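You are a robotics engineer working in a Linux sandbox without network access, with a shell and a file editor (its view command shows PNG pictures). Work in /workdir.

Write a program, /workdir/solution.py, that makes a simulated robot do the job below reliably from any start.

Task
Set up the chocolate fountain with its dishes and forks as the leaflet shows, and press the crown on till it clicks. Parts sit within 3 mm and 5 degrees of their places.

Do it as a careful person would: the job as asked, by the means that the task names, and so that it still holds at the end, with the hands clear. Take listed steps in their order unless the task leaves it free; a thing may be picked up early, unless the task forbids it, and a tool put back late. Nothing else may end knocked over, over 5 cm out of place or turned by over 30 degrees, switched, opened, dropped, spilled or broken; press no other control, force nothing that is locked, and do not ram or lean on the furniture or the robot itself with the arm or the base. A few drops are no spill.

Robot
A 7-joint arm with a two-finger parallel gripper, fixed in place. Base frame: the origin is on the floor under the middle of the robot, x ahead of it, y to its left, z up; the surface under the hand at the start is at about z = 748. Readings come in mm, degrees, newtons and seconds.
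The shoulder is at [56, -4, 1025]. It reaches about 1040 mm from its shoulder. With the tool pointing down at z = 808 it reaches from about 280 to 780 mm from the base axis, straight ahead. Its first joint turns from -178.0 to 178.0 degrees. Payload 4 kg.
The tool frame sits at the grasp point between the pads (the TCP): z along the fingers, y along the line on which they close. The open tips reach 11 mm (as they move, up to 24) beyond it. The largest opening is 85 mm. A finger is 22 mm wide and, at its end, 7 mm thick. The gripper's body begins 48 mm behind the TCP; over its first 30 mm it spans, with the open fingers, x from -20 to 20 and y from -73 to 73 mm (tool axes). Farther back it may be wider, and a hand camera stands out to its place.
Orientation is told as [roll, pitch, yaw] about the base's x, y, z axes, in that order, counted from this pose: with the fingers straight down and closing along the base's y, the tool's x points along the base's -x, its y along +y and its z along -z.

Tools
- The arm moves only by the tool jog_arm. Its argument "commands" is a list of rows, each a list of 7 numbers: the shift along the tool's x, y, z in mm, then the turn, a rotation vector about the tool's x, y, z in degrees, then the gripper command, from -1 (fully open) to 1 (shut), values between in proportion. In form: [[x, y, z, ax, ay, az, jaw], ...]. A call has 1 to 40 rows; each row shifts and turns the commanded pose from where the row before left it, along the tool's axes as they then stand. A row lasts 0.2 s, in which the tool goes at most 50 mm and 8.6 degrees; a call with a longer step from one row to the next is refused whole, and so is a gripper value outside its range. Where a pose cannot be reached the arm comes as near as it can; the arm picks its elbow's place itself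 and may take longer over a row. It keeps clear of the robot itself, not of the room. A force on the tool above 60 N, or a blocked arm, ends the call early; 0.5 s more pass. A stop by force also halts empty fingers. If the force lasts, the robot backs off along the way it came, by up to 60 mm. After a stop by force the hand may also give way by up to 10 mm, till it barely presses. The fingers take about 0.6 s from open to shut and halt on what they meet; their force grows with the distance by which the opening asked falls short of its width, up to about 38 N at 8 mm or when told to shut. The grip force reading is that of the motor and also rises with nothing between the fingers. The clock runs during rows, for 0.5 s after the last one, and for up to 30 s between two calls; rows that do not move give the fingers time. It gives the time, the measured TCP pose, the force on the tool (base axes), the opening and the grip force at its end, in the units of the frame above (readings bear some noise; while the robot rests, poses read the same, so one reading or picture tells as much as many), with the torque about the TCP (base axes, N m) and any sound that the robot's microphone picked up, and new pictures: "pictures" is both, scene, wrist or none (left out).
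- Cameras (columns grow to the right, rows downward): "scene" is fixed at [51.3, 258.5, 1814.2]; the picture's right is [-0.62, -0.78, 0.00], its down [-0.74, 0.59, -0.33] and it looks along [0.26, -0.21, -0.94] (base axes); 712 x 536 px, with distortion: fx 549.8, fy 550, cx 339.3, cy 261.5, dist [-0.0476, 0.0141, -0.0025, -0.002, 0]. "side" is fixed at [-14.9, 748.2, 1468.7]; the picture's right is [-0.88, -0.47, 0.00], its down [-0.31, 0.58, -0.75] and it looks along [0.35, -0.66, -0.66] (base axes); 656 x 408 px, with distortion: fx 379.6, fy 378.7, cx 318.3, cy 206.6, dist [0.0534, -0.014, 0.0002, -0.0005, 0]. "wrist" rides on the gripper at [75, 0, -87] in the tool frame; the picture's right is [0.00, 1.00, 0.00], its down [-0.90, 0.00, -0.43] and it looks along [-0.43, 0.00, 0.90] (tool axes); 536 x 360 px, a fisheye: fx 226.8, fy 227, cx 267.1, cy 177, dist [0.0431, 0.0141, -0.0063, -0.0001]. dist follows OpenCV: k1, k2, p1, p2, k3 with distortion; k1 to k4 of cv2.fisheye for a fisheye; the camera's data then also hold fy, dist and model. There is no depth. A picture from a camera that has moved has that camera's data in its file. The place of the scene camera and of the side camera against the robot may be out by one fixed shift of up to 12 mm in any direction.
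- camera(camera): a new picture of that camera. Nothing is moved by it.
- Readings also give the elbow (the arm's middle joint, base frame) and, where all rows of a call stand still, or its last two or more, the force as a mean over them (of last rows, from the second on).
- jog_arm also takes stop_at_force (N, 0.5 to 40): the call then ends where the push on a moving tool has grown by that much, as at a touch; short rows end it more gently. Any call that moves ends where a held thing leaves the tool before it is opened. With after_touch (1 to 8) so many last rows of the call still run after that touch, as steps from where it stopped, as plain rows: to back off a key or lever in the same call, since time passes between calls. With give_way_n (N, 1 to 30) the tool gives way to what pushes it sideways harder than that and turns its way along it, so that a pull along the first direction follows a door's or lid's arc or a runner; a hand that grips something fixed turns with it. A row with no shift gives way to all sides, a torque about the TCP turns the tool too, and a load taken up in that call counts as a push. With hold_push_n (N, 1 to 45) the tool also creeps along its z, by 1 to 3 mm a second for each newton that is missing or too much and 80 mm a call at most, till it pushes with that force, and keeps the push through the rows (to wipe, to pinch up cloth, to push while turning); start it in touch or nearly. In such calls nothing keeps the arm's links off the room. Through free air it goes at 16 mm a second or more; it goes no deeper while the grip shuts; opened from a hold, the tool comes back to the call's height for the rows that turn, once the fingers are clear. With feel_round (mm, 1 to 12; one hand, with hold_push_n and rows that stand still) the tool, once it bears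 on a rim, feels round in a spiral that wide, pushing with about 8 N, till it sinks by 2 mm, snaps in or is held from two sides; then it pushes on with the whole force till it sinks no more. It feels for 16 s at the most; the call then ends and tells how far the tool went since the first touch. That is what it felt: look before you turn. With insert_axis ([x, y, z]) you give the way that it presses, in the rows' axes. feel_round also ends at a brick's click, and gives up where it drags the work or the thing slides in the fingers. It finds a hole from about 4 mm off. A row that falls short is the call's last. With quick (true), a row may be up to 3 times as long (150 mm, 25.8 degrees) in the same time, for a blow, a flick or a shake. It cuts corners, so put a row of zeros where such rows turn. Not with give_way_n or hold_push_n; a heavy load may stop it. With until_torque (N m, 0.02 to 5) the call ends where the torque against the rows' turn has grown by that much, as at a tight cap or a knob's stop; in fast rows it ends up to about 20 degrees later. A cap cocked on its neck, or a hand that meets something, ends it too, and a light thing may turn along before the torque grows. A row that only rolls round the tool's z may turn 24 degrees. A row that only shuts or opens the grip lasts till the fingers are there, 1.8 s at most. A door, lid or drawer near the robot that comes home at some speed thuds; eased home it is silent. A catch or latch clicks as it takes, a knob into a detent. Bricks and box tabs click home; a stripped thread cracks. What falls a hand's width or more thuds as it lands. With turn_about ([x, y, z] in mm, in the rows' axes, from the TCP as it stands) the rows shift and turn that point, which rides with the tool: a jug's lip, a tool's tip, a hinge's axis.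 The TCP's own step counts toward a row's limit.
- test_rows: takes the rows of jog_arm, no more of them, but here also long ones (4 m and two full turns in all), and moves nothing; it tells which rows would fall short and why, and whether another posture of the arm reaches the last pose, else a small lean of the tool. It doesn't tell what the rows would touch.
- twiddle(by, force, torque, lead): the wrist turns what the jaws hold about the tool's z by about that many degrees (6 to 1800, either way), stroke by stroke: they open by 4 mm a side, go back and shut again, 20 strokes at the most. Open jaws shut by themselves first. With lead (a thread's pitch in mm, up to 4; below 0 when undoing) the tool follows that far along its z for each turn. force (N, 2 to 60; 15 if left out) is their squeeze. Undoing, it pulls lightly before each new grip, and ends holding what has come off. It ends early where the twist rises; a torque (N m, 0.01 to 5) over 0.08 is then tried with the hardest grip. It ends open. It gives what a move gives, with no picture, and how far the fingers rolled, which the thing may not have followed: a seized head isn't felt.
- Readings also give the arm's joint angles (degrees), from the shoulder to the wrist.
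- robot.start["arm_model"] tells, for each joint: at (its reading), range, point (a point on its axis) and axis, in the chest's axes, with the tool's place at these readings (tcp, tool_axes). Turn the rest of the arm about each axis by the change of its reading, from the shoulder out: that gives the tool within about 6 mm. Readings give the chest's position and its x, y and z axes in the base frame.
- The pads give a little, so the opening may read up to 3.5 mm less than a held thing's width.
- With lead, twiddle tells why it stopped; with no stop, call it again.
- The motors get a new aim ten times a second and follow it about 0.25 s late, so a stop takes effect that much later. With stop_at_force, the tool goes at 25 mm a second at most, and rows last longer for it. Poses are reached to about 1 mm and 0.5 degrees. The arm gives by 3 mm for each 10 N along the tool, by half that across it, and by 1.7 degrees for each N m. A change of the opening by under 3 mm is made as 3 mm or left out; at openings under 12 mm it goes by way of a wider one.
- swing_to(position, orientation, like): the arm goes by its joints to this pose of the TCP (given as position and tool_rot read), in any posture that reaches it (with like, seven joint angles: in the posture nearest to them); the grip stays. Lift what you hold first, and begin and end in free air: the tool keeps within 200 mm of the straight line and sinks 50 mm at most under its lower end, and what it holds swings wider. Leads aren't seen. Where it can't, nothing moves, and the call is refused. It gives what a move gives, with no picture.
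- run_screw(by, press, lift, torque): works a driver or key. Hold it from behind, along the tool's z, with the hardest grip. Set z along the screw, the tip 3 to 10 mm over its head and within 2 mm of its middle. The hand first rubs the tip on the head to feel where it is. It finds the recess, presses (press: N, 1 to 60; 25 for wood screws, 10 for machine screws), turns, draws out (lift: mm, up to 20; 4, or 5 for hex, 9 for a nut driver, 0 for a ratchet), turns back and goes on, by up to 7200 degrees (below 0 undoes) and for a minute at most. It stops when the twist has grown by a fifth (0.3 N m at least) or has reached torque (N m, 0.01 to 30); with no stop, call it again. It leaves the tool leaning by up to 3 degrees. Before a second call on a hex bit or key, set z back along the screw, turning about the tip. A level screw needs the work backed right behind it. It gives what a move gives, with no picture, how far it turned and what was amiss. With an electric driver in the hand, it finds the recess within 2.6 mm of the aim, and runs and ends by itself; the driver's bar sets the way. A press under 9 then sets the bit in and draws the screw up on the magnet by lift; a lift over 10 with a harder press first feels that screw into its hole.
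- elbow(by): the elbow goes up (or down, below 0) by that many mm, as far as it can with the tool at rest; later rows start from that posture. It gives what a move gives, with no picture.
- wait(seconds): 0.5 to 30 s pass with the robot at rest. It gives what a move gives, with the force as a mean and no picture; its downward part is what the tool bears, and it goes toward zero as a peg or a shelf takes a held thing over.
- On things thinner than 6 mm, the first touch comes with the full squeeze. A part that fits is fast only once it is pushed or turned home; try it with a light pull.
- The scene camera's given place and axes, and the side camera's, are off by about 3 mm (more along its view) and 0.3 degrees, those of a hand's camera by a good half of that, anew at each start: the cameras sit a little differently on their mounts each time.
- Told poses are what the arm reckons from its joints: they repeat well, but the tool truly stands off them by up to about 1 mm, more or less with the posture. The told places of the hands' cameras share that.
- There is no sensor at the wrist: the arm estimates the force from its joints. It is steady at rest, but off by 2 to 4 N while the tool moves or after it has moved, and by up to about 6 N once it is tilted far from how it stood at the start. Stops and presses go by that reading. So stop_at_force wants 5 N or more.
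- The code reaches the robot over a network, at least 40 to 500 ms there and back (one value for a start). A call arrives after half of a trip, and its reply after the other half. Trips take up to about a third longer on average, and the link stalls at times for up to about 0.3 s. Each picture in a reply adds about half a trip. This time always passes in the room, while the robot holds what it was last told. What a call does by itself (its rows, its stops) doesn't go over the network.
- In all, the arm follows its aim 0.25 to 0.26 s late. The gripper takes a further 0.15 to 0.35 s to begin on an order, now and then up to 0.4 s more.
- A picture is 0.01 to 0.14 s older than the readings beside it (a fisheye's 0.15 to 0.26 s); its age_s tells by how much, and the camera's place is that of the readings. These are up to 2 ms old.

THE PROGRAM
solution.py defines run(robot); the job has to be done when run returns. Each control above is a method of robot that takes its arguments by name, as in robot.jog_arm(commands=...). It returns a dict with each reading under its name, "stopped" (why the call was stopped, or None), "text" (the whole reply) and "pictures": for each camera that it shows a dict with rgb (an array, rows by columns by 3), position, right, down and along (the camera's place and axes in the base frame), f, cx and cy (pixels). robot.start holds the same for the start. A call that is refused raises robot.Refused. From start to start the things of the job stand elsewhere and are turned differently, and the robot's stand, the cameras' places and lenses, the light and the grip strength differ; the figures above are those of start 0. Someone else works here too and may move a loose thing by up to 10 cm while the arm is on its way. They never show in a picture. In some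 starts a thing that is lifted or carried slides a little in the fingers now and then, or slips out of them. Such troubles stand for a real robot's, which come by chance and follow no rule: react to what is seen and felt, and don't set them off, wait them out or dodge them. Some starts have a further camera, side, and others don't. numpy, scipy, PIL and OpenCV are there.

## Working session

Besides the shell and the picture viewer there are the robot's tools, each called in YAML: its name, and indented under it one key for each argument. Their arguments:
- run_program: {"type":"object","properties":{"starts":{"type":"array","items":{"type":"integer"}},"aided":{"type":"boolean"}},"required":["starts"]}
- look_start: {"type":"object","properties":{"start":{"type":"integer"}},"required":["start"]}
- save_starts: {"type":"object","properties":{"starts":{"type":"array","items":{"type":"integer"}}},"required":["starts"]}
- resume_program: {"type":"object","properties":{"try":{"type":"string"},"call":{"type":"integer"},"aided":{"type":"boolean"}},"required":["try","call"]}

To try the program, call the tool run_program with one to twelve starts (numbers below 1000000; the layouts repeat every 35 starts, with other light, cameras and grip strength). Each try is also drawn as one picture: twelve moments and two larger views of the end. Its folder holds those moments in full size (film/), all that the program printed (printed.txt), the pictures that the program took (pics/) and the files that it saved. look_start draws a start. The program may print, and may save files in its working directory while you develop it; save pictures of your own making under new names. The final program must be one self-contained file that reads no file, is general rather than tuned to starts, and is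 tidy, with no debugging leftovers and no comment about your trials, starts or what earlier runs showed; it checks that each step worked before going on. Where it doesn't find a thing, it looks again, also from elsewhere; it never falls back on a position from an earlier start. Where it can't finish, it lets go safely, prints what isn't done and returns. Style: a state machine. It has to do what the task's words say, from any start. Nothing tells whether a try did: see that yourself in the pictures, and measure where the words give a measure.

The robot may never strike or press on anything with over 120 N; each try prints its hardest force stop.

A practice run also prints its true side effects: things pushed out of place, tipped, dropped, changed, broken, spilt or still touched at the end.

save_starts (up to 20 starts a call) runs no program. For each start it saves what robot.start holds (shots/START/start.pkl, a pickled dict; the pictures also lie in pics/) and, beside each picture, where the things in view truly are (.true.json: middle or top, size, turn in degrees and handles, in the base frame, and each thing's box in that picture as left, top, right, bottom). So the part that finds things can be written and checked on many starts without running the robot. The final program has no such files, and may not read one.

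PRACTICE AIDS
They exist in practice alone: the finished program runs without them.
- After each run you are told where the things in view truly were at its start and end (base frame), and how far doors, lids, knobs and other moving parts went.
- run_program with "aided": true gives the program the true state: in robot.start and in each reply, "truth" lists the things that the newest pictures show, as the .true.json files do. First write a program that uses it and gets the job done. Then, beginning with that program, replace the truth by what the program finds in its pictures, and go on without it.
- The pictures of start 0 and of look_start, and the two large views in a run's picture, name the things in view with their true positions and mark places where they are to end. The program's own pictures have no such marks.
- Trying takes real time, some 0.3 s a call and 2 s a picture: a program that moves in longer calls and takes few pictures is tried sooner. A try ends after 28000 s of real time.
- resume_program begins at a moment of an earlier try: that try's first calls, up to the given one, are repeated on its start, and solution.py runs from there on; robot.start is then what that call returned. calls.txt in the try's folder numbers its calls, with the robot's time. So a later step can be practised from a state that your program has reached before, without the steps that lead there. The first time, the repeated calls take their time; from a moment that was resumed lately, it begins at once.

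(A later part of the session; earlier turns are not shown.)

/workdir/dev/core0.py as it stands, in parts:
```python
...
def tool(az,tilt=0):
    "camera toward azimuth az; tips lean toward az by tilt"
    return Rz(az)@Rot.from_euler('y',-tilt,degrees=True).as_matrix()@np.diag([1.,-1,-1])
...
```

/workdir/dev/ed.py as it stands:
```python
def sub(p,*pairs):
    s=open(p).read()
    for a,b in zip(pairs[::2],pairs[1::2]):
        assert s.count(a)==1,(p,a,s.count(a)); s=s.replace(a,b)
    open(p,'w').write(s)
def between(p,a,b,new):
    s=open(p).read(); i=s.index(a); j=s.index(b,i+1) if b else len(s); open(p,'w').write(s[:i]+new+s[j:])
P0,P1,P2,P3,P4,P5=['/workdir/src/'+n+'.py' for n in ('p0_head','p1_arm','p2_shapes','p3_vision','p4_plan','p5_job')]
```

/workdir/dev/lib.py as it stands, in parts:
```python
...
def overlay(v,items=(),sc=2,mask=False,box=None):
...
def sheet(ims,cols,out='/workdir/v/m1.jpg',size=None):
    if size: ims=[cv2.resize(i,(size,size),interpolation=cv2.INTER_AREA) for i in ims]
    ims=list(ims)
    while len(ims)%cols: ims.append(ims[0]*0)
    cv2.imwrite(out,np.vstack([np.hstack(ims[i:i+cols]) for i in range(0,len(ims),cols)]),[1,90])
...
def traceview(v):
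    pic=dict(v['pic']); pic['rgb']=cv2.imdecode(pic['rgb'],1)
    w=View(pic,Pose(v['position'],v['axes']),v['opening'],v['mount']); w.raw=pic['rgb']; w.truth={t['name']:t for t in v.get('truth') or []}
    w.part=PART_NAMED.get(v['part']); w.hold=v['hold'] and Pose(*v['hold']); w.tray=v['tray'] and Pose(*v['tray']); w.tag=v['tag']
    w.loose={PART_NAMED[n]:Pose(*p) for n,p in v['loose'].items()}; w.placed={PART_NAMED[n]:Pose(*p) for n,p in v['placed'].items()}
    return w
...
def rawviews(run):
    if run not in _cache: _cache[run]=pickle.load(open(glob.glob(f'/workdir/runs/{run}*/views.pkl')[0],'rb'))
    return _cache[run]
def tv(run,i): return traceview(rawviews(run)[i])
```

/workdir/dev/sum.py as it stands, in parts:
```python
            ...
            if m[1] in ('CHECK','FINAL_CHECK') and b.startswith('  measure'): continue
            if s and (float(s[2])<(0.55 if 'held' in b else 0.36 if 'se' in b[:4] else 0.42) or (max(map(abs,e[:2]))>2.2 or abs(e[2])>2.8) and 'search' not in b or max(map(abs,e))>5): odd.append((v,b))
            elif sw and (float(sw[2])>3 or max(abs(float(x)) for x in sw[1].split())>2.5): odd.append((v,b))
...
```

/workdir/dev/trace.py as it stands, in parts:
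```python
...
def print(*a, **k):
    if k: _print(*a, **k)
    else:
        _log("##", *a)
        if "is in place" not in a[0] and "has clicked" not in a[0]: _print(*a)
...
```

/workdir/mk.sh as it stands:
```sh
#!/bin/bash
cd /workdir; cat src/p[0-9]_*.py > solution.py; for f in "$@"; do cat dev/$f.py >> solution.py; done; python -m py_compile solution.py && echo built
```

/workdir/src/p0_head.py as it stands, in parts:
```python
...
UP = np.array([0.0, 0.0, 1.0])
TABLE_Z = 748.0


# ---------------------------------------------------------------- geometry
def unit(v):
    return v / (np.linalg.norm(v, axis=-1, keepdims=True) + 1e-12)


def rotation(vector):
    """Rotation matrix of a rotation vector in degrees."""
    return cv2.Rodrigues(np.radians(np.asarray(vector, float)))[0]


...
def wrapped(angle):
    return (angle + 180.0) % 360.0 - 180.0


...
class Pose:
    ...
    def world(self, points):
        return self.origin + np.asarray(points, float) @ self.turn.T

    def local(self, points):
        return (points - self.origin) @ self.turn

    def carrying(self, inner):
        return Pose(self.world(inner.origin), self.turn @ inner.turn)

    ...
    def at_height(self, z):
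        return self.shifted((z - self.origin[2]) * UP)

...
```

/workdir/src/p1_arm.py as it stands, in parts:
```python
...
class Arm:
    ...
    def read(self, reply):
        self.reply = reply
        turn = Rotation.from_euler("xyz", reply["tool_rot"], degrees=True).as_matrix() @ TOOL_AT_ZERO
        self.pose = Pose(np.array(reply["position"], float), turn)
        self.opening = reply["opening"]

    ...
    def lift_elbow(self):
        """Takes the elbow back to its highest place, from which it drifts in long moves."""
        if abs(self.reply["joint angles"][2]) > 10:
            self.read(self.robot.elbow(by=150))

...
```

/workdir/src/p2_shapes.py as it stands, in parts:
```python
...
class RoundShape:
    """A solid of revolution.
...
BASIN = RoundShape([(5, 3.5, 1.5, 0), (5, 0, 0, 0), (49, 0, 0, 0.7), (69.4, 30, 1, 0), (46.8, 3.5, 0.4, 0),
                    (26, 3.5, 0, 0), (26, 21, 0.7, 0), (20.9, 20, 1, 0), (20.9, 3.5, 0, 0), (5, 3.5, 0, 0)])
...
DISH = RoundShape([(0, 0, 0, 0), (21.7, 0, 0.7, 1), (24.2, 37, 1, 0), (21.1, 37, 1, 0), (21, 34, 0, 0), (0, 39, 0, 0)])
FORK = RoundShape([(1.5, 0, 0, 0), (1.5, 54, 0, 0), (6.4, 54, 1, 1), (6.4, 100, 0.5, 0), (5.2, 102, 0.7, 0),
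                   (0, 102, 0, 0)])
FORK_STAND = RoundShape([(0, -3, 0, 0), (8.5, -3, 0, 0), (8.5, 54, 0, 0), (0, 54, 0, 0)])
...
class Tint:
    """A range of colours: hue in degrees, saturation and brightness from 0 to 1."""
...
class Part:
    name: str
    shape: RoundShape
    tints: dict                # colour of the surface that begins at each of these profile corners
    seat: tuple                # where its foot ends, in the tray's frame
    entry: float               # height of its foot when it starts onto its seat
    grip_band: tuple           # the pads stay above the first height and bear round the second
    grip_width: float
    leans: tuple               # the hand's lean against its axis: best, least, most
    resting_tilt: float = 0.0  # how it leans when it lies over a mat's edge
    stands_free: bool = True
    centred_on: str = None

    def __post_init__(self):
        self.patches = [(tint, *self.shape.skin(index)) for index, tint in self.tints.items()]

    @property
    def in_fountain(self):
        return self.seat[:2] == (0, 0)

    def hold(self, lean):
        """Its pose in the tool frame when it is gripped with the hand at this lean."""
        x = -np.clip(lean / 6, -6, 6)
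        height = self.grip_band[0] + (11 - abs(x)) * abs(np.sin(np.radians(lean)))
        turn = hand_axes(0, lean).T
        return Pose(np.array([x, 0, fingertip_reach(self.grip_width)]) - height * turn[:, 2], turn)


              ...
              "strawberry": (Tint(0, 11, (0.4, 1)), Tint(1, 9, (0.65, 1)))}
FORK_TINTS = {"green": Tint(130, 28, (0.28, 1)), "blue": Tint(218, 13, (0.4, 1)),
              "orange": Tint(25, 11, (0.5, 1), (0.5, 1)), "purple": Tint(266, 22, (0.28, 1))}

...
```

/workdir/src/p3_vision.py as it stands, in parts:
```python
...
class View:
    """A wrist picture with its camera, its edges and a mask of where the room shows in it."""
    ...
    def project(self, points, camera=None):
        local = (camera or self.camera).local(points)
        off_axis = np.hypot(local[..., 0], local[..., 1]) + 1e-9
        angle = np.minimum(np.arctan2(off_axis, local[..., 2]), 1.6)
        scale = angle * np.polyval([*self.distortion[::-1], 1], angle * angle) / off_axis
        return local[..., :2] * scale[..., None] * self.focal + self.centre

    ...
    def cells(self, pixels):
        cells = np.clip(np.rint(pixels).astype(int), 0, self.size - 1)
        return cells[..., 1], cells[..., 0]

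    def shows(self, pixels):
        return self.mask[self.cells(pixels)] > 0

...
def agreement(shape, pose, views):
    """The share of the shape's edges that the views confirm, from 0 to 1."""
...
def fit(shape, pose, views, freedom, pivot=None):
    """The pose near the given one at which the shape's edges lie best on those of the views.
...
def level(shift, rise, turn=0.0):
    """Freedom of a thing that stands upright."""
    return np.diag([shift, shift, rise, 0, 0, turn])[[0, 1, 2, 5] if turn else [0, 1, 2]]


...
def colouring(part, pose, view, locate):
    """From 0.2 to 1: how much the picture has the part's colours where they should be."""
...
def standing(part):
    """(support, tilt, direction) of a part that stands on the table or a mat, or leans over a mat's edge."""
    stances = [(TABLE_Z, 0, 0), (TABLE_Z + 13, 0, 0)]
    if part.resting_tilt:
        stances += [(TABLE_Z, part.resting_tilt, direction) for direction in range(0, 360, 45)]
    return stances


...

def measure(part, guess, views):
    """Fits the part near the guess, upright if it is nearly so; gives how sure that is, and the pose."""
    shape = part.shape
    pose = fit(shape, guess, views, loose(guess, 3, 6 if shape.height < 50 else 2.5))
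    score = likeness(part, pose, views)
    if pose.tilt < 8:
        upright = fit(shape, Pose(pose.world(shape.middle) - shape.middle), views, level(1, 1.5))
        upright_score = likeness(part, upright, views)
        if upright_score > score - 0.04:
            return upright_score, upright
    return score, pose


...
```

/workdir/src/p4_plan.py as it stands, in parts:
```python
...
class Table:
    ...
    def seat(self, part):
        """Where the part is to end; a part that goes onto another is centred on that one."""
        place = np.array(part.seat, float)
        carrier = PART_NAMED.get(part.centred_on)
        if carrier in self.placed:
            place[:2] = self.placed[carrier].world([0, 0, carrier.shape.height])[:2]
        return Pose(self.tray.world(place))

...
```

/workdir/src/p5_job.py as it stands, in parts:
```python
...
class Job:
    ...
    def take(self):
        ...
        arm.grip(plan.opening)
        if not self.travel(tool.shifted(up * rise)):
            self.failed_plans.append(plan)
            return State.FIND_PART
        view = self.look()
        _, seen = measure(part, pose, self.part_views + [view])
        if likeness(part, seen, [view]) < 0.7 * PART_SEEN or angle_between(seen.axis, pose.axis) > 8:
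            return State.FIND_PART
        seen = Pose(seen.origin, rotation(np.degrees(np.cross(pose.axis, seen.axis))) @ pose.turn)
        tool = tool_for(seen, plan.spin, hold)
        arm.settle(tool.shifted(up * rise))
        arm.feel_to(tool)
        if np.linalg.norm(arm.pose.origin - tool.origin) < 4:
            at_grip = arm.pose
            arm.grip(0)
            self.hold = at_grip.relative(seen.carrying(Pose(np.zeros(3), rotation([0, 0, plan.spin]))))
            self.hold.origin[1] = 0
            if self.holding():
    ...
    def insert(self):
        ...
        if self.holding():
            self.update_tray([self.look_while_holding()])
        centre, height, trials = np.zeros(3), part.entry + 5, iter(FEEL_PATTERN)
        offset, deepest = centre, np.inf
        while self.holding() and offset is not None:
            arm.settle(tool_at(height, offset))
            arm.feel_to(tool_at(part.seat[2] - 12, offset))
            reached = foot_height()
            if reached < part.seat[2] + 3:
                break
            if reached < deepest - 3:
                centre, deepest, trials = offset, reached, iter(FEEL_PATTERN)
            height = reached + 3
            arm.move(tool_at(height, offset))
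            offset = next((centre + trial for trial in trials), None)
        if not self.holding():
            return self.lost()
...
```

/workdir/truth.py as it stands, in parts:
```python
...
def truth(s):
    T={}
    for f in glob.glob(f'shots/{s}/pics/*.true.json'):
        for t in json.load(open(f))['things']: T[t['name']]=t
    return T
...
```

run_program:
  starts: [73]
  aided: true

```text
start 73: the program ran to its end; ended at 973 s after 660 calls; force stops 0; side effects: none; picture: runs/013_start73/film.png
truly, at the start (base frame, mm): chocolate fountain base middle [335.0, 318.0, 786.0], turned -45.0 degrees; fountain basin middle [115.0, 620.0, 775.0], turned -42.0 degrees; spiral auger middle [618.0, 177.0, 825.0], turned -45.0 degrees; fountain tower middle [554.0, 241.0, 828.0], turned -45.0 degrees; large fountain tier middle [113.0, 423.0, 776.0], turned -42.0 degrees; middle fountain tier middle [-77.0, 531.0, 770.0], turned -35.0 degrees; small fountain tier middle [237.0, 535.0, 773.0], turned -42.0 degrees; strawberry dish middle [567.0, -91.0, 775.0], turned 145.0 degrees; marshmallow dish middle [368.0, 48.0, 774.0], turned 34.0 degrees; banana dish middle [429.0, -11.0, 774.0], turned -40.0 degrees; fudge dish middle [457.0, 62.0, 780.0], turned -45.0 degrees; blue dipping fork middle [621.0, 40.0, 814.0], turned -45.0 degrees; green dipping fork middle [527.0, 133.0, 814.0], turned -45.0 degrees; orange dipping fork middle [481.0, 180.0, 814.0], turned -45.0 degrees; purple dipping fork middle [574.0, 86.0, 814.0], turned -45.0 degrees; fountain crown middle [682.0, 113.0, 772.0], turned -45.0 degrees
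truly, at the end (base frame, mm): chocolate fountain base middle [335.0, 318.0, 786.0], turned -45.0 degrees; fountain basin middle [364.0, 347.0, 819.0], turned -72.0 degrees; spiral auger middle [364.0, 347.0, 873.0], turned -14.0 degrees; fountain tower middle [365.0, 348.0, 876.0], turned -47.0 degrees; large fountain tier middle [365.0, 348.0, 854.0], turned -109.0 degrees; middle fountain tier middle [365.0, 348.0, 886.0], turned -91.0 degrees; small fountain tier middle [364.0, 348.0, 917.0], turned -64.0 degrees; strawberry dish middle [206.0, 326.0, 776.0], turned -85.0 degrees; marshmallow dish middle [252.0, 280.0, 776.0], turned 3.0 degrees; banana dish middle [296.0, 235.0, 776.0], turned 40.0 degrees; fudge dish middle [343.0, 190.0, 776.0], turned -16.0 degrees; blue dipping fork middle [250.0, 386.0, 816.0], turned 11.0 degrees; green dipping fork middle [303.0, 438.0, 816.0], turned 0.0 degrees; orange dipping fork middle [455.0, 286.0, 816.0], turned -32.0 degrees; purple dipping fork middle [403.0, 234.0, 816.0], turned -19.0 degrees; fountain crown middle [365.0, 348.0, 948.0], turned 0.0 degrees
The fountain is set up.
```

```bash
cd /workdir; python dev/sum.py runs/013*; grep -h "elbow" runs/013_start73/trace.txt | head -8 | cut -c1-170;  grep -h "held" runs/013_start73/trace.txt | cut -c7-11 | tr -d '\n'
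```

```text
== runs/013_start73
 v3 tray True 0.64 [364.4 348.  745.1] 45.1 ERR [ 1.1  1.7 -2.9]
FIND_TRAY  -> SURVEY t=19 call 10 cpu 1 J3 -26.5
 v10 search auger 0.35 [  59.4 -300.2   11.1] tilt 0.0 ERR [ 0.2 -0.7 -0.9] truetilt 0
SURVEY  -> NEXT_PART t=41 call 28 cpu 41 J3 21.2
 v39 tray True 0.40 [363.5 345.9 748.6] 44.9 ERR [ 0.2 -0.3  0.6]
CARRY large tier -> INSERT t=256 call 145 cpu 55 J3 6.4
 v47 held 0.50 foot change [-0.5 -0.1  0.2] swing 0.4 ERR [-0.6 -0.2  2.3] truetilt 0
CARRY middle tier -> INSERT t=314 call 178 cpu 61 J3 -10.0
 v48 held 0.48 foot change [ 0.   0.1 -0. ] swing 0.1 ERR [ 0.3 -0.7  2.7] truetilt 1
INSERT middle tier -> CHECK t=328 call 186 cpu 61 J3 -10.9
 v50 seated middle tier 0.30 [  1.5   0.4 123.7] tilt 0.0 ERR [-0.3 -0.8  0.5] truetilt 0
CHECK middle tier -> NEXT_PART t=334 call 192 cpu 61 J3 -9.8
 v58 seated small tier 0.35 [  1.4   0.2 157. ] tilt 0.0 ERR [-0.3  0.   1.2] truetilt 0
CHECK small tier -> NEXT_PART t=385 call 226 cpu 68 J3 8.1
 v63 held 0.47 foot change [ 0.1  0.1 -0.1] swing 0.0 ERR [-0.1 -0.4  0.1] truetilt 0
CARRY crown -> INSERT t=422 call 249 cpu 71 J3 -12.5
 v64 held 0.53 foot change [-0.   0.1 -0. ] swing 0.0 ERR [ 0.1 -0.   0.6] truetilt 0
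INSERT crown -> CHECK t=431 call 257 cpu 71 J3 -13.1
 v touches 3
INSERT orange fork -> CHECK t=803 call 512 cpu 82 J3 -1.4
 v122 seated orange fork 0.35 [  22.1 -108.    15.5] tilt 0.0 ERR [ 0.5 -0.8 -1.5] truetilt 0
CHECK orange fork -> NEXT_PART t=810 call 517 cpu 82 J3 -3.5
 v touches 18
INSERT purple fork -> CHECK t=946 call 638 cpu 83 J3 -5.6
 v130 seated purple fork 0.28 [ -52.2 -107.3   16.9] tilt 0.0 ERR [-0.4 -0.8 -0.1] truetilt 1
CHECK purple fork -> NEXT_PART t=955 call 645 cpu 84 J3 -2.2
 v133 seated blue fork 0.34 [-51.6 108.9  16.6] tilt 0.0 ERR [-0.1  0.2 -0.4] truetilt 0
 v133 seated purple fork 0.00 None
 v135 seated purple fork 0.31 [ -52.2 -107.    16.4] tilt 0.0 ERR [-0.6 -0.9 -0.6] truetilt 1
FINAL_CHECK purple fork -> FINISH t=971 call 659 cpu 85 J3 4.3
  elbow 6 [33.0, 15.5, -19.1, 117.5, 10.1, 33.0, -9.5] -> [33.1, 15.5, -19.1, 117.5, 10.1, 33.0, -9.6] dt 0.9 moved [-0.4  0.2  0. ]
  elbow 9 [20.1, 28.3, -36.1, 100.0, 14.7, 54.5, 48.3] -> [26.3, 26.2, -26.5, 100.3, 8.7, 53.6, 53.8] dt 1.2 moved [-0.2  0.   0. ]
  elbow 12 [85.0, 37.3, -21.4, 67.0, 15.2, 65.9, -9.8] -> [92.2, 35.8, -7.1, 67.5, 5.0, 64.9, -3.2] dt 1.3 moved [-0.2 -0.2 -0.2]
  elbow 21 [46.2, 8.2, 21.5, 109.9, -5.0, 50.4, 5.6] -> [46.3, 8.2, 21.5, 109.9, -4.9, 50.4, 5.4] dt 0.9 moved [-0.3  0.5  0.1]
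  elbow 24 [31.1, 17.5, 27.6, 99.0, -11.4, 53.8, 10.7] -> [31.2, 17.4, 27.6, 99.1, -11.3, 53.7, 10.7] dt 0.9 moved [-0.4  0.3  0. ]
  elbow 27 [15.9, 31.1, 30.7, 79.1, -19.4, 62.6, 14.7] -> [10.4, 30.0, 21.2, 79.0, -13.5, 61.4, 10.3] dt 1.2 moved [-0.2 -0.1 -0.1]
  elbow 54 [50.4, 15.6, -10.9, 106.6, 7.4, 46.4, -16.4] -> [50.3, 15.7, -10.9, 106.6, 7.3, 46.4, -16.4] dt 0.9 moved [ 0.1 -0.3 -0.4]
  elbow 58 [28.4, 20.9, -12.4, 112.3, 4.1, 35.4, 6.0] -> [28.6, 20.9, -12.3, 112.3, 4.2, 35.4, 5.9] dt 0.9 moved [-0.2  0.2  0.3]
 0.65 0.65 0.68 0.65 0.66 0.66 0.59 0.59 0.50 0.48 0.56 0.55 0.47 0.53 0.66 0.73 0.74 0.78 0.65 0.69 0.68 0.76 0.62 0.62 0.58 0.63 0.66 0.68 0.72 0.74
```

```bash
cd /workdir; cat > dev/seg.sh <<'E'
#!/bin/bash
# seg.sh run from to
sed -n "/^$2/,/^$3/p" runs/$1*/trace.txt | sed -e "s/{'stop_at_force': \([0-9]*\)}/sf\1/; s/stopped in row.*changed.*/TOUCH/; s/np.float64//" | grep -v "^  elbow" | cut -c1-150
E
chmod +x dev/seg.sh; dev/seg.sh 013 "NEXT_PART orange" "CHECK purple"
```

```text
NEXT_PART orange fork -> FIND_PART t=751 call 472 cpu 81 J3 -28.1
  view 115 call 476
  view 116 call 479
  measure 0.69 [68. 70.] [ -35.6 -200.5   16.6] tilt 0.0 ERR [-0.5 -0.5  1.6] truetilt 0
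FIND_PART orange fork -> TAKE t=760 call 479 cpu 82 J3 -16.5
  plan Plan(lean=5, spin=(22.5), opening=28.8, spot=None) [22.5  5.   0. ]
  view 117 call 484
  measure 0.69 [68. 70. 69.] [ -35.6 -200.6   16.5] tilt 0.0 ERR [-0.4 -0.6  1.5] truetilt 0
  jog 486 sf8 [ -36.5 -199.7  111.8] tilt 175.1 F [-1.2, 0.6, 1.0] w 28.8  
  grip 12.8 51.4
  view 118 call 488
TAKE orange fork -> CARRY t=774 call 489 cpu 82 J3 -15.4
  view 119 call 493
  held 0.66 foot change [-0.1  0.   0.1] swing 0.0 ERR [-0.5 -0.3  1.9] truetilt 0
  tray True 0.64 [363.6 346.2 748.4] 45.1 ERR [ 0.3 -0.1  0.4]
CARRY orange fork -> INSERT t=779 call 493 cpu 82 J3 -1.1
  jog 494 sf8 [  21.3 -108.3  172.9] tilt 175.1 F [0.1, -0.1, 1.7] w 12.8  
  view 120 call 495
  held 0.68 foot change [-0. -0. -0.] swing 0.0 ERR [-0.  -0.3  1.7] truetilt 0
  tray True 0.63 [363.8 346.5 748.3] 45.0 ERR [0.5 0.2 0.3]
  jog 498 sf8 [  21.1 -107.9  114.5] tilt 175.1 F [-0.4, 0.3, 2.2] w 12.8 TOUCH
  jog 504 sf8 [  21.3 -108.1  114.4] tilt 175.3 F [-3.2, 0.5, 2.4] w 12.8 TOUCH
  jog 510 sf8 [  20.9 -107.8  114.1] tilt 174.8 F [0.0, -0.4, 2.3] w 12.8 TOUCH
INSERT orange fork -> CHECK t=803 call 512 cpu 82 J3 -1.4
  view 121 call 515
  view 122 call 517
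  tray True 0.53 [363.6 346.1 747. ] 44.9 ERR [ 0.3 -0.1 -1. ]
  measure 0.41 [57. 21.] [  22.1 -108.    19.4] tilt 0.0 ERR [ 0.5 -0.7  2.4] truetilt 0
  seated orange fork 0.35 [  22.1 -108.    15.5] tilt 0.0 ERR [ 0.5 -0.8 -1.5] truetilt 0
CHECK orange fork -> NEXT_PART t=810 call 517 cpu 82 J3 -3.5
NEXT_PART purple fork -> FIND_PART t=810 call 517 cpu 82 J3 -3.5
  view 123 call 519
  view 124 call 521
  measure 0.52 [43. 62.] [ -34.2 -332.3   16.7] tilt 0.0 ERR [0.  0.7 1.7] truetilt 0
FIND_PART purple fork -> TAKE t=815 call 521 cpu 82 J3 4.1
  plan Plan(lean=5, spin=(7.5), opening=28.8, spot=None) [7.5 5.  0. ]
  view 125 call 525
  measure 0.53 [43. 59. 59.] [ -34.4 -332.6   16.9] tilt 0.0 ERR [0.1 0.4 1.9] truetilt 0
  jog 529 sf8 [ -35.9 -331.2  111.8] tilt 175.0 F [0.4, -1.2, 1.9] w 28.3  
  grip 12.8 50.1
  view 126 call 531
TAKE purple fork -> CARRY t=831 call 532 cpu 83 J3 7.2
  view 127 call 535
  held 0.72 foot change [ 0.  -0.1 -0. ] swing 0.0 ERR [-0.2  0.4  2.6] truetilt 0
  tray True 0.62 [363.6 345.9 747.4] 45.1 ERR [ 0.4 -0.4 -0.6]
CARRY purple fork -> INSERT t=836 call 535 cpu 83 J3 -4.0
  jog 536 sf8 [ -54.3 -107.5  173.2] tilt 174.7 F [1.7, -1.0, 1.9] w 12.8  
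  view 128 call 537
  held 0.74 foot change [-0.2 -0.   0.2] swing 0.0 ERR [-0.3  0.3  2.5] truetilt 0
  tray True 0.62 [363.1 345.8 747.5] 45.1 ERR [-0.1 -0.6 -0.5]
  jog 539 sf8 [ -53.1 -107.6  114.2] tilt 175.0 F [0.2, -0.6, 2.7] w 12.8 TOUCH
  jog 543 sf8 [ -53.5 -108.6  114.9] tilt 174.7 F [-0.7, 1.1, 0.9] w 12.8 TOUCH
  jog 549 sf8 [ -53.9 -107.7  114.6] tilt 174.8 F [2.2, 2.5, 1.0] w 12.8 TOUCH
  jog 555 sf8 [ -53.4 -107.6  114.3] tilt 175.5 F [-1.4, 1.1, 1.9] w 12.8 TOUCH
  jog 561 sf8 [ -54.1 -107.9  114.8] tilt 174.9 F [-1.2, 2.6, 1.8] w 12.8 TOUCH
  jog 567 sf8 [ -53.4 -108.2  114.6] tilt 175.1 F [-2.4, 1.7, 2.4] w 12.8 TOUCH
  jog 573 sf8 [ -53.9 -108.   114.6] tilt 174.5 F [-1.4, 0.5, 1.6] w 12.8 TOUCH
  jog 579 sf8 [ -54.1 -107.   114.6] tilt 174.8 F [0.9, -0.1, 2.4] w 12.8 TOUCH
  jog 585 sf8 [ -54.1 -108.9  114.4] tilt 174.6 F [-0.8, 2.7, 2.0] w 12.8 TOUCH
  jog 591 sf8 [ -53.6 -108.2  114.4] tilt 175.2 F [-2.0, 1.9, 0.6] w 12.8 TOUCH
  jog 597 sf8 [ -52.4 -108.4  114.5] tilt 175.1 F [-1.4, 0.0, 1.4] w 12.8 TOUCH
  jog 603 sf8 [ -52.1 -106.9  114.7] tilt 174.9 F [0.6, -1.8, 2.4] w 12.8 TOUCH
  jog 609 sf8 [ -52.5 -106.9  114.5] tilt 174.4 F [-0.7, -1.3, 0.9] w 12.8 TOUCH
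  jog 615 sf8 [ -55.  -107.1  114.4] tilt 174.7 F [0.9, -0.5, 1.5] w 12.8 TOUCH
  jog 621 sf8 [ -55.2 -107.4  114.5] tilt 174.8 F [-0.6, 1.0, 1.2] w 12.8 TOUCH
  jog 627 sf8 [ -55.1 -108.2  114.7] tilt 174.9 F [-1.0, 0.1, 1.1] w 12.8 TOUCH
  jog 633 sf8 [ -54.  -108.9  114.1] tilt 175.1 F [0.7, 1.9, 0.5] w 12.8 TOUCH
  jog 636 sf6 [ -53.9 -108.5  114.2] tilt 175.3 F [-2.9, 2.5, 3.0] w 12.8 TOUCH
INSERT purple fork -> CHECK t=946 call 638 cpu 83 J3 -5.6
  view 129 call 642
  view 130 call 645
  tray True 0.48 [363.4 345.8 747.5] 45.1 ERR [ 0.2 -0.5 -0.5]
  measure 0.37 [12. 63.] [ -52.  -108.3   19.8] tilt 0.0 ERR [ 0.5 -1.4  2.8] truetilt 1
  seated purple fork 0.28 [ -52.2 -107.3   16.9] tilt 0.0 ERR [-0.4 -0.8 -0.1] truetilt 1
CHECK purple fork -> NEXT_PART t=955 call 645 cpu 84 J3 -2.2
```

```bash
cd /workdir; cat > dev/t9.py <<'E'
exec(open('dev/lib.py').read())
ims=[]
for run,i in (('013',122),('013',129),('013',130),('013',50),('013',48),('013',63)):
    v=tv(run,i); p=v.part; q=v.tool.carrying(v.hold) if v.hold else v.tray.carrying(v.placed[p])
    print(agreement(p.shape,q,[v]),colouring(p,q,v,View.project))
    h=40 if p.shape is FORK else 80
    for it in ([],[(p.shape,q)]): ims.append(overlay(v,it,160//h*1,box=(v.project(q.world(p.shape.middle)),h)))
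sheet(ims,4)
E
python dev/t9.py
```

```text
0.36573935219764503 0.339717185758762
0.33271205109323715 0.2
0.39518678052536504 1.0
0.32103630280444706 1.0
0.5036545888426087 1.0
0.4269614938257197 1.0
```

View /workdir/v/m1.jpg

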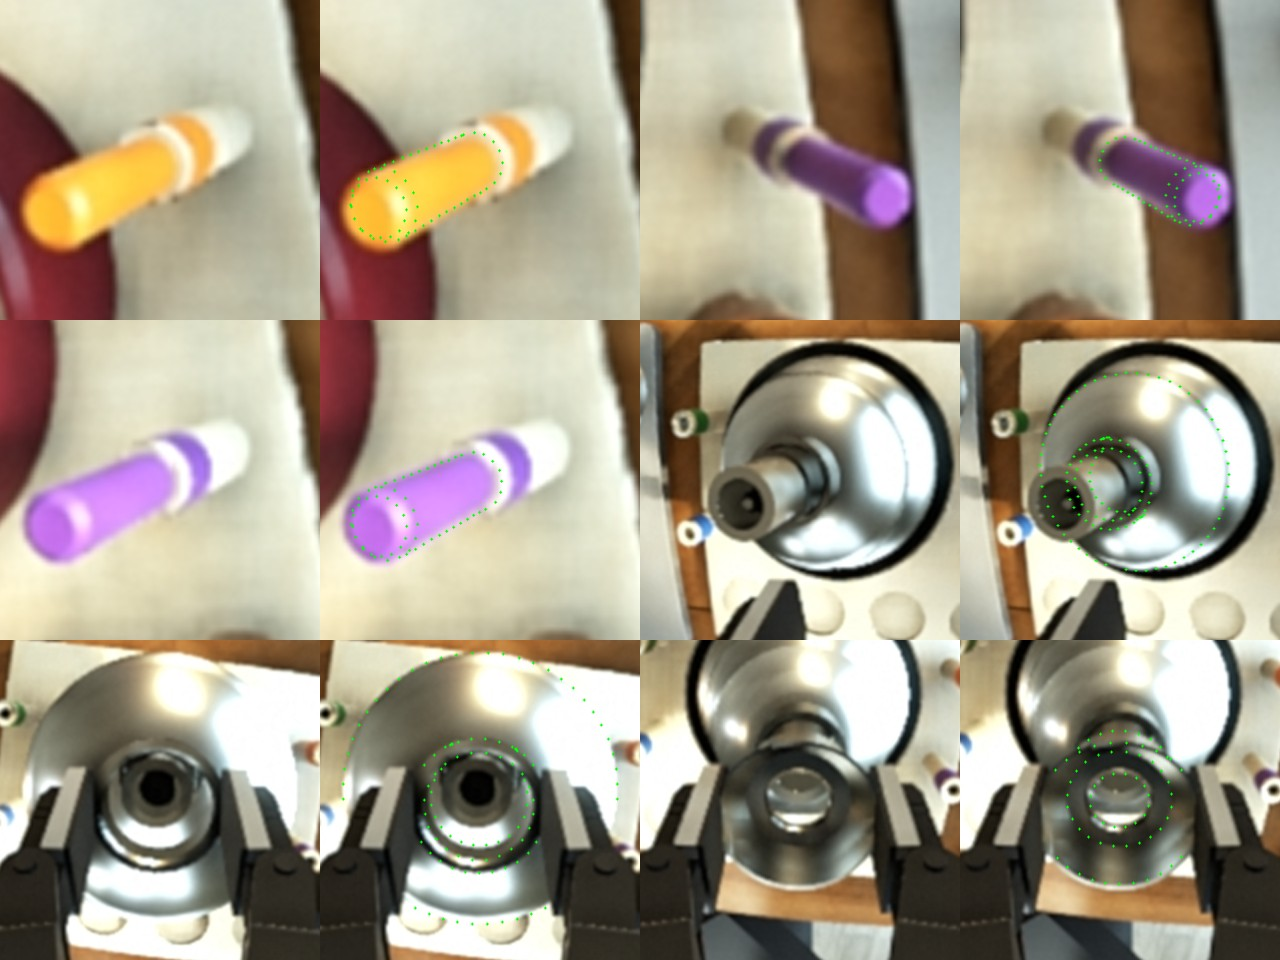

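```bash
cd /workdir; cat > dev/t10.py <<'E'
exec(open('dev/lib.py').read())
runs=('010','011_start72','011_start75','011_start90','013')
G=[]; C={}
for run in runs:
    R=rawviews(run); byp={}
    for i,r in enumerate(R):
        if r['hold'] is None and r['part'] and ('fork' in r['part'] or 'dish' in r['part']) and r['truth']:
            v=traceview(r); p=v.part; n=[n for n in v.truth if all(w in n for w in p.name.split())]
            if not n: continue
            t=v.truth[n[0]]
            if t['tilt']>1.5: continue
            pose=Pose(np.array(t['centre'],float)-[0,0,51 if p.shape is FORK else 20.3])
            if np.linalg.norm(pose.origin-v.camera.origin)>300: continue
            if p.shape is FORK: byp.setdefault((p,tuple(np.round(pose.origin/20))),[]).append((v,pose))
            for k,(tint,pts,nrm) in enumerate(p.patches):
                f=(unit(pose.local(v.camera.origin)-pts)*nrm).sum(1)>.15; px=v.project(pose.world(pts[f])); px=px[v.shows(px)]
                if len(px): h=v.hsv[v.cells(px)]; h[:,0]=wrapped(h[:,0]-tint.hue)+tint.hue; C.setdefault((p.name,k),[]).append(np.median(h,0))
    G+=[(run,[v for v,_ in l[:3]],l[0][1]) for l in byp.values() if len(l)>1]
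for k,l in C.items():
    q=np.percentile(l,[2,50,98],axis=0); print(k,len(l),q[:,0].round(),q[:,1],q[:,2])
def test(name,prof):
    S=RoundShape([(1.5,0,0,0),(1.5,54,0,0)]+prof); sc=[];E={}
    for run,V,p in G:
        q=fit(S,p,V,level(1.5,2)); sc.append(agreement(S,q,V)); E.setdefault(run,[]).append(q.origin-p.origin)
    print(name,np.percentile(sc,[0,10,50]),'sd',np.mean([np.std(e,0) for e in E.values()],0),'z',np.array([np.mean(e,0)[2] for e in E.values()]))
for r,z0,z1,rt,z2,w1,w2 in ((6.4,54,101,6.3,101.1,1,0),(6.4,54,100,5.2,102,.5,.7),(6.5,54,102,5,103.5,.7,.5),(6.5,55,101.5,4.8,103,1,.3),(6.5,56,102,4.8,103.5,1,.5),(6.7,55,101,4.8,103,1,.5)):
    test((r,z0,z1,rt,z2,w1,w2),[(r,z0,1,1),(r,z1,w1,0),(rt,z2,w2,0),(0,z2,0,0)])
E
python dev/t10.py
```

```text
('fudge dish', 0) 26 [-53.  33.  42.] [0.05 0.2  0.4 ] [0.23 0.42 0.71]
('fudge dish', 1) 26 [21. 23. 24.] [0.48 0.55 0.63] [0.3  0.41 0.51]
('fudge dish', 2) 26 [28. 31. 33.] [0.6  0.66 0.73] [0.54 0.65 0.77]
('banana dish', 0) 18 [36. 45. 56.] [0.29 0.41 0.59] [0.4  0.59 0.78]
('banana dish', 1) 19 [46. 52. 56.] [0.55 0.61 0.66] [0.68 0.82 0.94]
('banana dish', 2) 19 [45. 51. 58.] [0.21 0.26 0.38] [0.66 0.77 0.97]
('marshmallow dish', 0) 17 [-95.  19.  24.] [0.12 0.23 0.38] [0.37 0.51 0.73]
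('marshmallow dish', 1) 19 [-32. -21.   2.] [0.09 0.19 0.25] [0.64 0.76 0.94]
('marshmallow dish', 2) 19 [-78. -40.  15.] [0.01 0.06 0.12] [0.68 0.8  0.97]
('strawberry dish', 0) 22 [-18.   8.  25.] [0.21 0.34 0.53] [0.34 0.49 0.8 ]
('strawberry dish', 1) 22 [1. 3. 7.] [0.65 0.74 0.79] [0.52 0.64 0.87]
('strawberry dish', 2) 22 [1. 2. 5.] [0.83 0.88 0.91] [0.42 0.53 0.87]
('green fork', 0) 34 [102. 115. 137.] [0.45 0.54 0.65] [0.26 0.4  0.65]
('blue fork', 0) 22 [209. 221. 224.] [0.42 0.65 0.75] [0.35 0.55 0.89]
('orange fork', 0) 24 [20. 25. 39.] [0.72 0.77 0.91] [0.56 0.73 1.  ]
('purple fork', 0) 32 [255. 272. 305.] [0.35 0.51 0.6 ] [0.3  0.48 0.98]
(6.4, 54, 101, 6.3, 101.1, 1, 0) [0.52 0.56 0.61] sd [0.41 0.45 0.3 ] z [-0.21 -0.07 -0.3  -0.08  0.47]
(6.4, 54, 100, 5.2, 102, 0.5, 0.7) [0.49 0.54 0.59] sd [0.4  0.44 0.31] z [0.99 1.08 0.82 0.96 1.66]
(6.5, 54, 102, 5, 103.5, 0.7, 0.5) [0.47 0.49 0.55] sd [0.44 0.46 0.31] z [-0.46 -0.35 -0.65 -0.29  0.1 ]
(6.5, 55, 101.5, 4.8, 103, 1, 0.3) [0.49 0.51 0.57] sd [0.42 0.45 0.29] z [-0.28 -0.03 -0.3  -0.19  0.47]
(6.5, 56, 102, 4.8, 103.5, 1, 0.5) [0.48 0.5  0.56] sd [0.42 0.45 0.31] z [-0.76 -0.52 -0.82 -0.47  0.05]
(6.7, 55, 101, 4.8, 103, 1, 0.5) [0.42 0.45 0.53] sd [0.5  0.47 0.34] z [ 0.03  0.13 -0.13 -0.06  0.58]
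```

```bash
cd /workdir; python - <<'E'
exec(open('dev/ed.py').read())
sub(P2,"(6.4, 54, 1, 1), (6.4, 100, 0.5, 0), (5.2, 102, 0.7, 0),\n                   (0, 102, 0, 0)])","(6.4, 54, 1, 1), (6.4, 101, 1, 0), (0, 102, 0, 0)])",
"Tint(130, 28,","Tint(124, 28,","Tint(25, 11, (0.5, 1), (0.5, 1))","Tint(28, 13, (0.5, 1), (0.45, 1))","Tint(266, 22,","Tint(276, 30,",
'''    def hold(self, lean):''','''    @property
    def seat_tolerance(self):
        """How far above its seat a touch still means that the part is home."""
        return 3.0 if self.shape is BASIN else min((self.entry - self.seat[2]) / 2, 6.0)

    def hold(self, lean):''')
sub(P0,"TABLE_Z = 748.0\n","TABLE_Z = 748.0\nMAT_THICKNESS = 12.0\n")
sub(P3,"[(TABLE_Z, 0, 0), (TABLE_Z + 13, 0, 0)]","[(TABLE_Z, 0, 0), (TABLE_Z + MAT_THICKNESS + 1, 0, 0)]",
'''def measure(part, guess''','''def grounded(part, pose):
    """The pose at the very height of the table, a mat or a fork's tube, if the part stands on one."""
    supports = (MAT_THICKNESS + 3,) if part.shape is FORK else (0, MAT_THICKNESS)
    near = [TABLE_Z + support for support in supports if abs(pose.origin[2] - TABLE_Z - support) < 4]
    return pose.at_height(near[0]) if near and pose.tilt < 1 else pose


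def measure(part, guess''')
sub(P5,"        seen = Pose(seen.origin, rotation(np.degrees(np.cross(pose.axis, seen.axis))) @ pose.turn)\n","        seen = grounded(part, Pose(seen.origin, rotation(np.degrees(np.cross(pose.axis, seen.axis))) @ pose.turn))\n",
"if reached < part.seat[2] + 3:","if reached < part.seat[2] + part.seat_tolerance:")
sub(P1,'abs(self.reply["joint angles"][2]) > 10','abs(self.reply["joint angles"][2]) > 20')
sub('dev/sum.py',"(0.55 if 'held'","(0.45 if 'held'")
E
./mk.sh trace
```

```text
built
```

run_program:
  starts: [76,82,87,101]
  aided: true

```text
start 76: the program ran to its end; ended at 786 s after 500 calls; force stops 0; side effects: none; picture: runs/014_start76/film.png
truly, at the start (base frame, mm): chocolate fountain base middle [300.0, 354.0, 786.0], turned -45.0 degrees; fountain basin middle [91.0, 646.0, 775.0], turned -43.0 degrees; spiral auger middle [583.0, 212.0, 825.0], turned -45.0 degrees; fountain tower middle [519.0, 276.0, 828.0], turned -45.0 degrees; large fountain tier middle [84.0, 449.0, 776.0], turned -43.0 degrees; middle fountain tier middle [-47.0, 505.0, 775.0], turned -30.0 degrees; small fountain tier middle [211.0, 557.0, 773.0], turned -43.0 degrees; strawberry dish middle [442.0, -16.0, 775.0], turned -139.0 degrees; marshmallow dish middle [308.0, 113.0, 774.0], turned -168.0 degrees; banana dish middle [485.0, -60.0, 775.0], turned 51.0 degrees; fudge dish middle [398.0, 78.0, 780.0], turned 162.0 degrees; blue dipping fork middle [585.0, 75.0, 814.0], turned -45.0 degrees; green dipping fork middle [492.0, 168.0, 814.0], turned -45.0 degrees; orange dipping fork middle [445.0, 215.0, 814.0], turned -45.0 degrees; purple dipping fork middle [539.0, 122.0, 814.0], turned -45.0 degrees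; fountain crown middle [646.0, 148.0, 772.0], turned -45.0 degrees
truly, at the end (base frame, mm): chocolate fountain base middle [300.0, 354.0, 786.0], turned -45.0 degrees; fountain basin middle [327.0, 381.0, 819.0], turned -82.0 degrees; spiral auger middle [328.0, 381.0, 873.0], turned -13.0 degrees; fountain tower middle [327.0, 381.0, 876.0], turned -19.0 degrees; large fountain tier middle [327.0, 381.0, 854.0], turned -91.0 degrees; middle fountain tier middle [327.0, 381.0, 886.0], turned -83.0 degrees; small fountain tier middle [327.0, 381.0, 917.0], turned -65.0 degrees; strawberry dish middle [171.0, 361.0, 776.0], turned -65.0 degrees; marshmallow dish middle [216.0, 316.0, 776.0], turned -47.0 degrees; banana dish middle [261.0, 271.0, 776.0], turned 174.0 degrees; fudge dish middle [307.0, 225.0, 776.0], turned -168.0 degrees; blue dipping fork middle [215.0, 422.0, 816.0], turned 12.0 degrees; green dipping fork middle [267.0, 474.0, 816.0], turned 0.0 degrees; orange dipping fork middle [420.0, 321.0, 816.0], turned -30.0 degrees; purple dipping fork middle [368.0, 269.0, 816.0], turned -15.0 degrees; fountain crown middle [327.0, 381.0, 948.0], turned -16.0 degrees
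The fountain is set up.

start 82: the program ran to its end; ended at 901 s after 518 calls; force stops 0; side effects: none; picture: runs/014_start82/film.png
truly, at the start (base frame, mm): chocolate fountain base middle [300.0, 495.0, 786.0], turned -45.0 degrees; fountain basin middle [98.0, 787.0, 775.0], turned -49.0 degrees; spiral auger middle [583.0, 354.0, 825.0], turned -45.0 degrees; fountain tower middle [272.0, 291.0, 816.0], turned 55.0 degrees; large fountain tier middle [73.0, 592.0, 776.0], turned -49.0 degrees; middle fountain tier middle [-32.0, 696.0, 775.0], turned -49.0 degrees; small fountain tier middle [209.0, 688.0, 773.0], turned -49.0 degrees; strawberry dish middle [468.0, 193.0, 780.0], turned -45.0 degrees; marshmallow dish middle [375.0, 286.0, 780.0], turned -45.0 degrees; banana dish middle [493.0, 73.0, 775.0], turned 28.0 degrees; fudge dish middle [421.0, 239.0, 780.0], turned -45.0 degrees; blue dipping fork middle [585.0, 217.0, 814.0], turned -45.0 degrees; green dipping fork middle [492.0, 310.0, 814.0], turned -45.0 degrees; orange dipping fork middle [445.0, 357.0, 814.0], turned -45.0 degrees; purple dipping fork middle [539.0, 263.0, 814.0], turned -45.0 degrees; fountain crown middle [363.0, 195.0, 760.0], turned -125.0 degrees
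truly, at the end (base frame, mm): chocolate fountain base middle [300.0, 495.0, 786.0], turned -45.0 degrees; fountain basin middle [328.0, 523.0, 819.0], turned -83.0 degrees; spiral auger middle [328.0, 524.0, 873.0], turned -20.0 degrees; fountain tower middle [330.0, 524.0, 876.0], turned 60.0 degrees; large fountain tier middle [329.0, 523.0, 854.0], turned -83.0 degrees; middle fountain tier middle [329.0, 525.0, 886.0], turned -85.0 degrees; small fountain tier middle [330.0, 524.0, 917.0], turned -63.0 degrees; strawberry dish middle [171.0, 503.0, 776.0], turned 37.0 degrees; marshmallow dish middle [217.0, 457.0, 776.0], turned 7.0 degrees; banana dish middle [261.0, 412.0, 776.0], turned 93.0 degrees; fudge dish middle [307.0, 366.0, 776.0], turned 16.0 degrees; blue dipping fork middle [215.0, 563.0, 816.0], turned 6.0 degrees; green dipping fork middle [267.0, 615.0, 816.0], turned -5.0 degrees; orange dipping fork middle [420.0, 463.0, 816.0], turned -37.0 degrees; purple dipping fork middle [368.0, 410.0, 816.0], turned -24.0 degrees; fountain crown middle [330.0, 524.0, 948.0], turned -96.0 degrees
The fountain is set up.

start 87: the program ran to its end; ended at 1084 s after 587 calls; force stops 1, the hardest at 62 N; side effects: none; picture: runs/014_start87/film.png
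truly, at the start (base frame, mm): chocolate fountain base middle [264.0, 530.0, 786.0], turned -45.0 degrees; fountain basin middle [59.0, 834.0, 775.0], turned -45.0 degrees; spiral auger middle [547.0, 389.0, 825.0], turned -45.0 degrees; fountain tower middle [484.0, 453.0, 828.0], turned -45.0 degrees; large fountain tier middle [47.0, 638.0, 776.0], turned -45.0 degrees; middle fountain tier middle [-141.0, 744.0, 770.0], turned 160.0 degrees; small fountain tier middle [177.0, 742.0, 773.0], turned -45.0 degrees; strawberry dish middle [368.0, 191.0, 774.0], turned -61.0 degrees; marshmallow dish middle [295.0, 302.0, 780.0], turned -77.0 degrees; banana dish middle [512.0, 104.0, 771.0], turned 47.0 degrees; fudge dish middle [386.0, 274.0, 780.0], turned -45.0 degrees; blue dipping fork middle [550.0, 252.0, 814.0], turned -45.0 degrees; green dipping fork middle [457.0, 345.0, 814.0], turned -45.0 degrees; orange dipping fork middle [410.0, 392.0, 814.0], turned -45.0 degrees; purple dipping fork middle [503.0, 298.0, 814.0], turned -45.0 degrees; fountain crown middle [611.0, 325.0, 772.0], turned -45.0 degrees
truly, at the end (base frame, mm): chocolate fountain base middle [264.0, 530.0, 786.0], turned -45.0 degrees; fountain basin middle [294.0, 559.0, 819.0], turned -68.0 degrees; spiral auger middle [293.0, 558.0, 873.0], turned -15.0 degrees; fountain tower middle [294.0, 558.0, 876.0], turned -34.0 degrees; large fountain tier middle [293.0, 558.0, 854.0], turned -65.0 degrees; middle fountain tier middle [294.0, 559.0, 886.0], turned 112.0 degrees; small fountain tier middle [294.0, 559.0, 917.0], turned -60.0 degrees; strawberry dish middle [136.0, 538.0, 776.0], turned -4.0 degrees; marshmallow dish middle [181.0, 493.0, 776.0], turned -32.0 degrees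; banana dish middle [226.0, 447.0, 776.0], turned 170.0 degrees; fudge dish middle [272.0, 402.0, 776.0], turned -22.0 degrees; blue dipping fork middle [180.0, 598.0, 816.0], turned 7.0 degrees; green dipping fork middle [232.0, 651.0, 816.0], turned -6.0 degrees; orange dipping fork middle [385.0, 498.0, 816.0], turned -30.0 degrees; purple dipping fork middle [332.0, 445.0, 816.0], turned -22.0 degrees; fountain crown middle [294.0, 558.0, 948.0], turned 1.0 degrees
The fingers missed the banana dish.
The fountain is set up.

start 101: the program ran to its end; ended at 914 s after 541 calls; force stops 0; side effects: none; picture: runs/014_start101/film.png
truly, at the start (base frame, mm): chocolate fountain base middle [194.0, 460.0, 786.0], turned -45.0 degrees; fountain basin middle [-12.0, 764.0, 775.0], turned -45.0 degrees; spiral auger middle [476.0, 318.0, 825.0], turned -45.0 degrees; fountain tower middle [281.0, 134.0, 816.0], turned -173.0 degrees; large fountain tier middle [-24.0, 567.0, 776.0], turned -45.0 degrees; middle fountain tier middle [-187.0, 662.0, 772.0], turned 140.0 degrees; small fountain tier middle [106.0, 672.0, 773.0], turned -45.0 degrees; strawberry dish middle [362.0, 157.0, 780.0], turned -45.0 degrees; marshmallow dish middle [231.0, 234.0, 780.0], turned 136.0 degrees; banana dish middle [430.0, 56.0, 775.0], turned 157.0 degrees; fudge dish middle [105.0, 317.0, 768.0], turned 48.0 degrees; blue dipping fork middle [479.0, 181.0, 814.0], turned -45.0 degrees; green dipping fork middle [386.0, 275.0, 814.0], turned -45.0 degrees; orange dipping fork middle [339.0, 321.0, 814.0], turned -45.0 degrees; purple dipping fork middle [433.0, 228.0, 814.0], turned -45.0 degrees; fountain crown middle [540.0, 255.0, 772.0],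 turned -45.0 degrees
truly, at the end (base frame, mm): chocolate fountain base middle [194.0, 460.0, 786.0], turned -45.0 degrees; fountain basin middle [221.0, 488.0, 819.0], turned -68.0 degrees; spiral auger middle [221.0, 488.0, 873.0], turned -8.0 degrees; fountain tower middle [220.0, 488.0, 876.0], turned -106.0 degrees; large fountain tier middle [220.0, 488.0, 854.0], turned -68.0 degrees; middle fountain tier middle [220.0, 489.0, 886.0], turned 95.0 degrees; small fountain tier middle [220.0, 488.0, 917.0], turned -52.0 degrees; strawberry dish middle [64.0, 467.0, 776.0], turned 30.0 degrees; marshmallow dish middle [110.0, 422.0, 776.0], turned -112.0 degrees; banana dish middle [155.0, 377.0, 776.0], turned -51.0 degrees; fudge dish middle [200.0, 331.0, 776.0], turned 33.0 degrees; blue dipping fork middle [109.0, 528.0, 816.0], turned 15.0 degrees; green dipping fork middle [161.0, 580.0, 816.0], turned 2.0 degrees; orange dipping fork middle [314.0, 427.0, 816.0], turned -38.0 degrees; purple dipping fork middle [261.0, 375.0, 816.0], turned -17.0 degrees; fountain crown middle [220.0, 488.0, 948.0], turned 1.0 degrees
The fingers missed the banana dish.
The fingers missed the banana dish.
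The fountain is set up.
```

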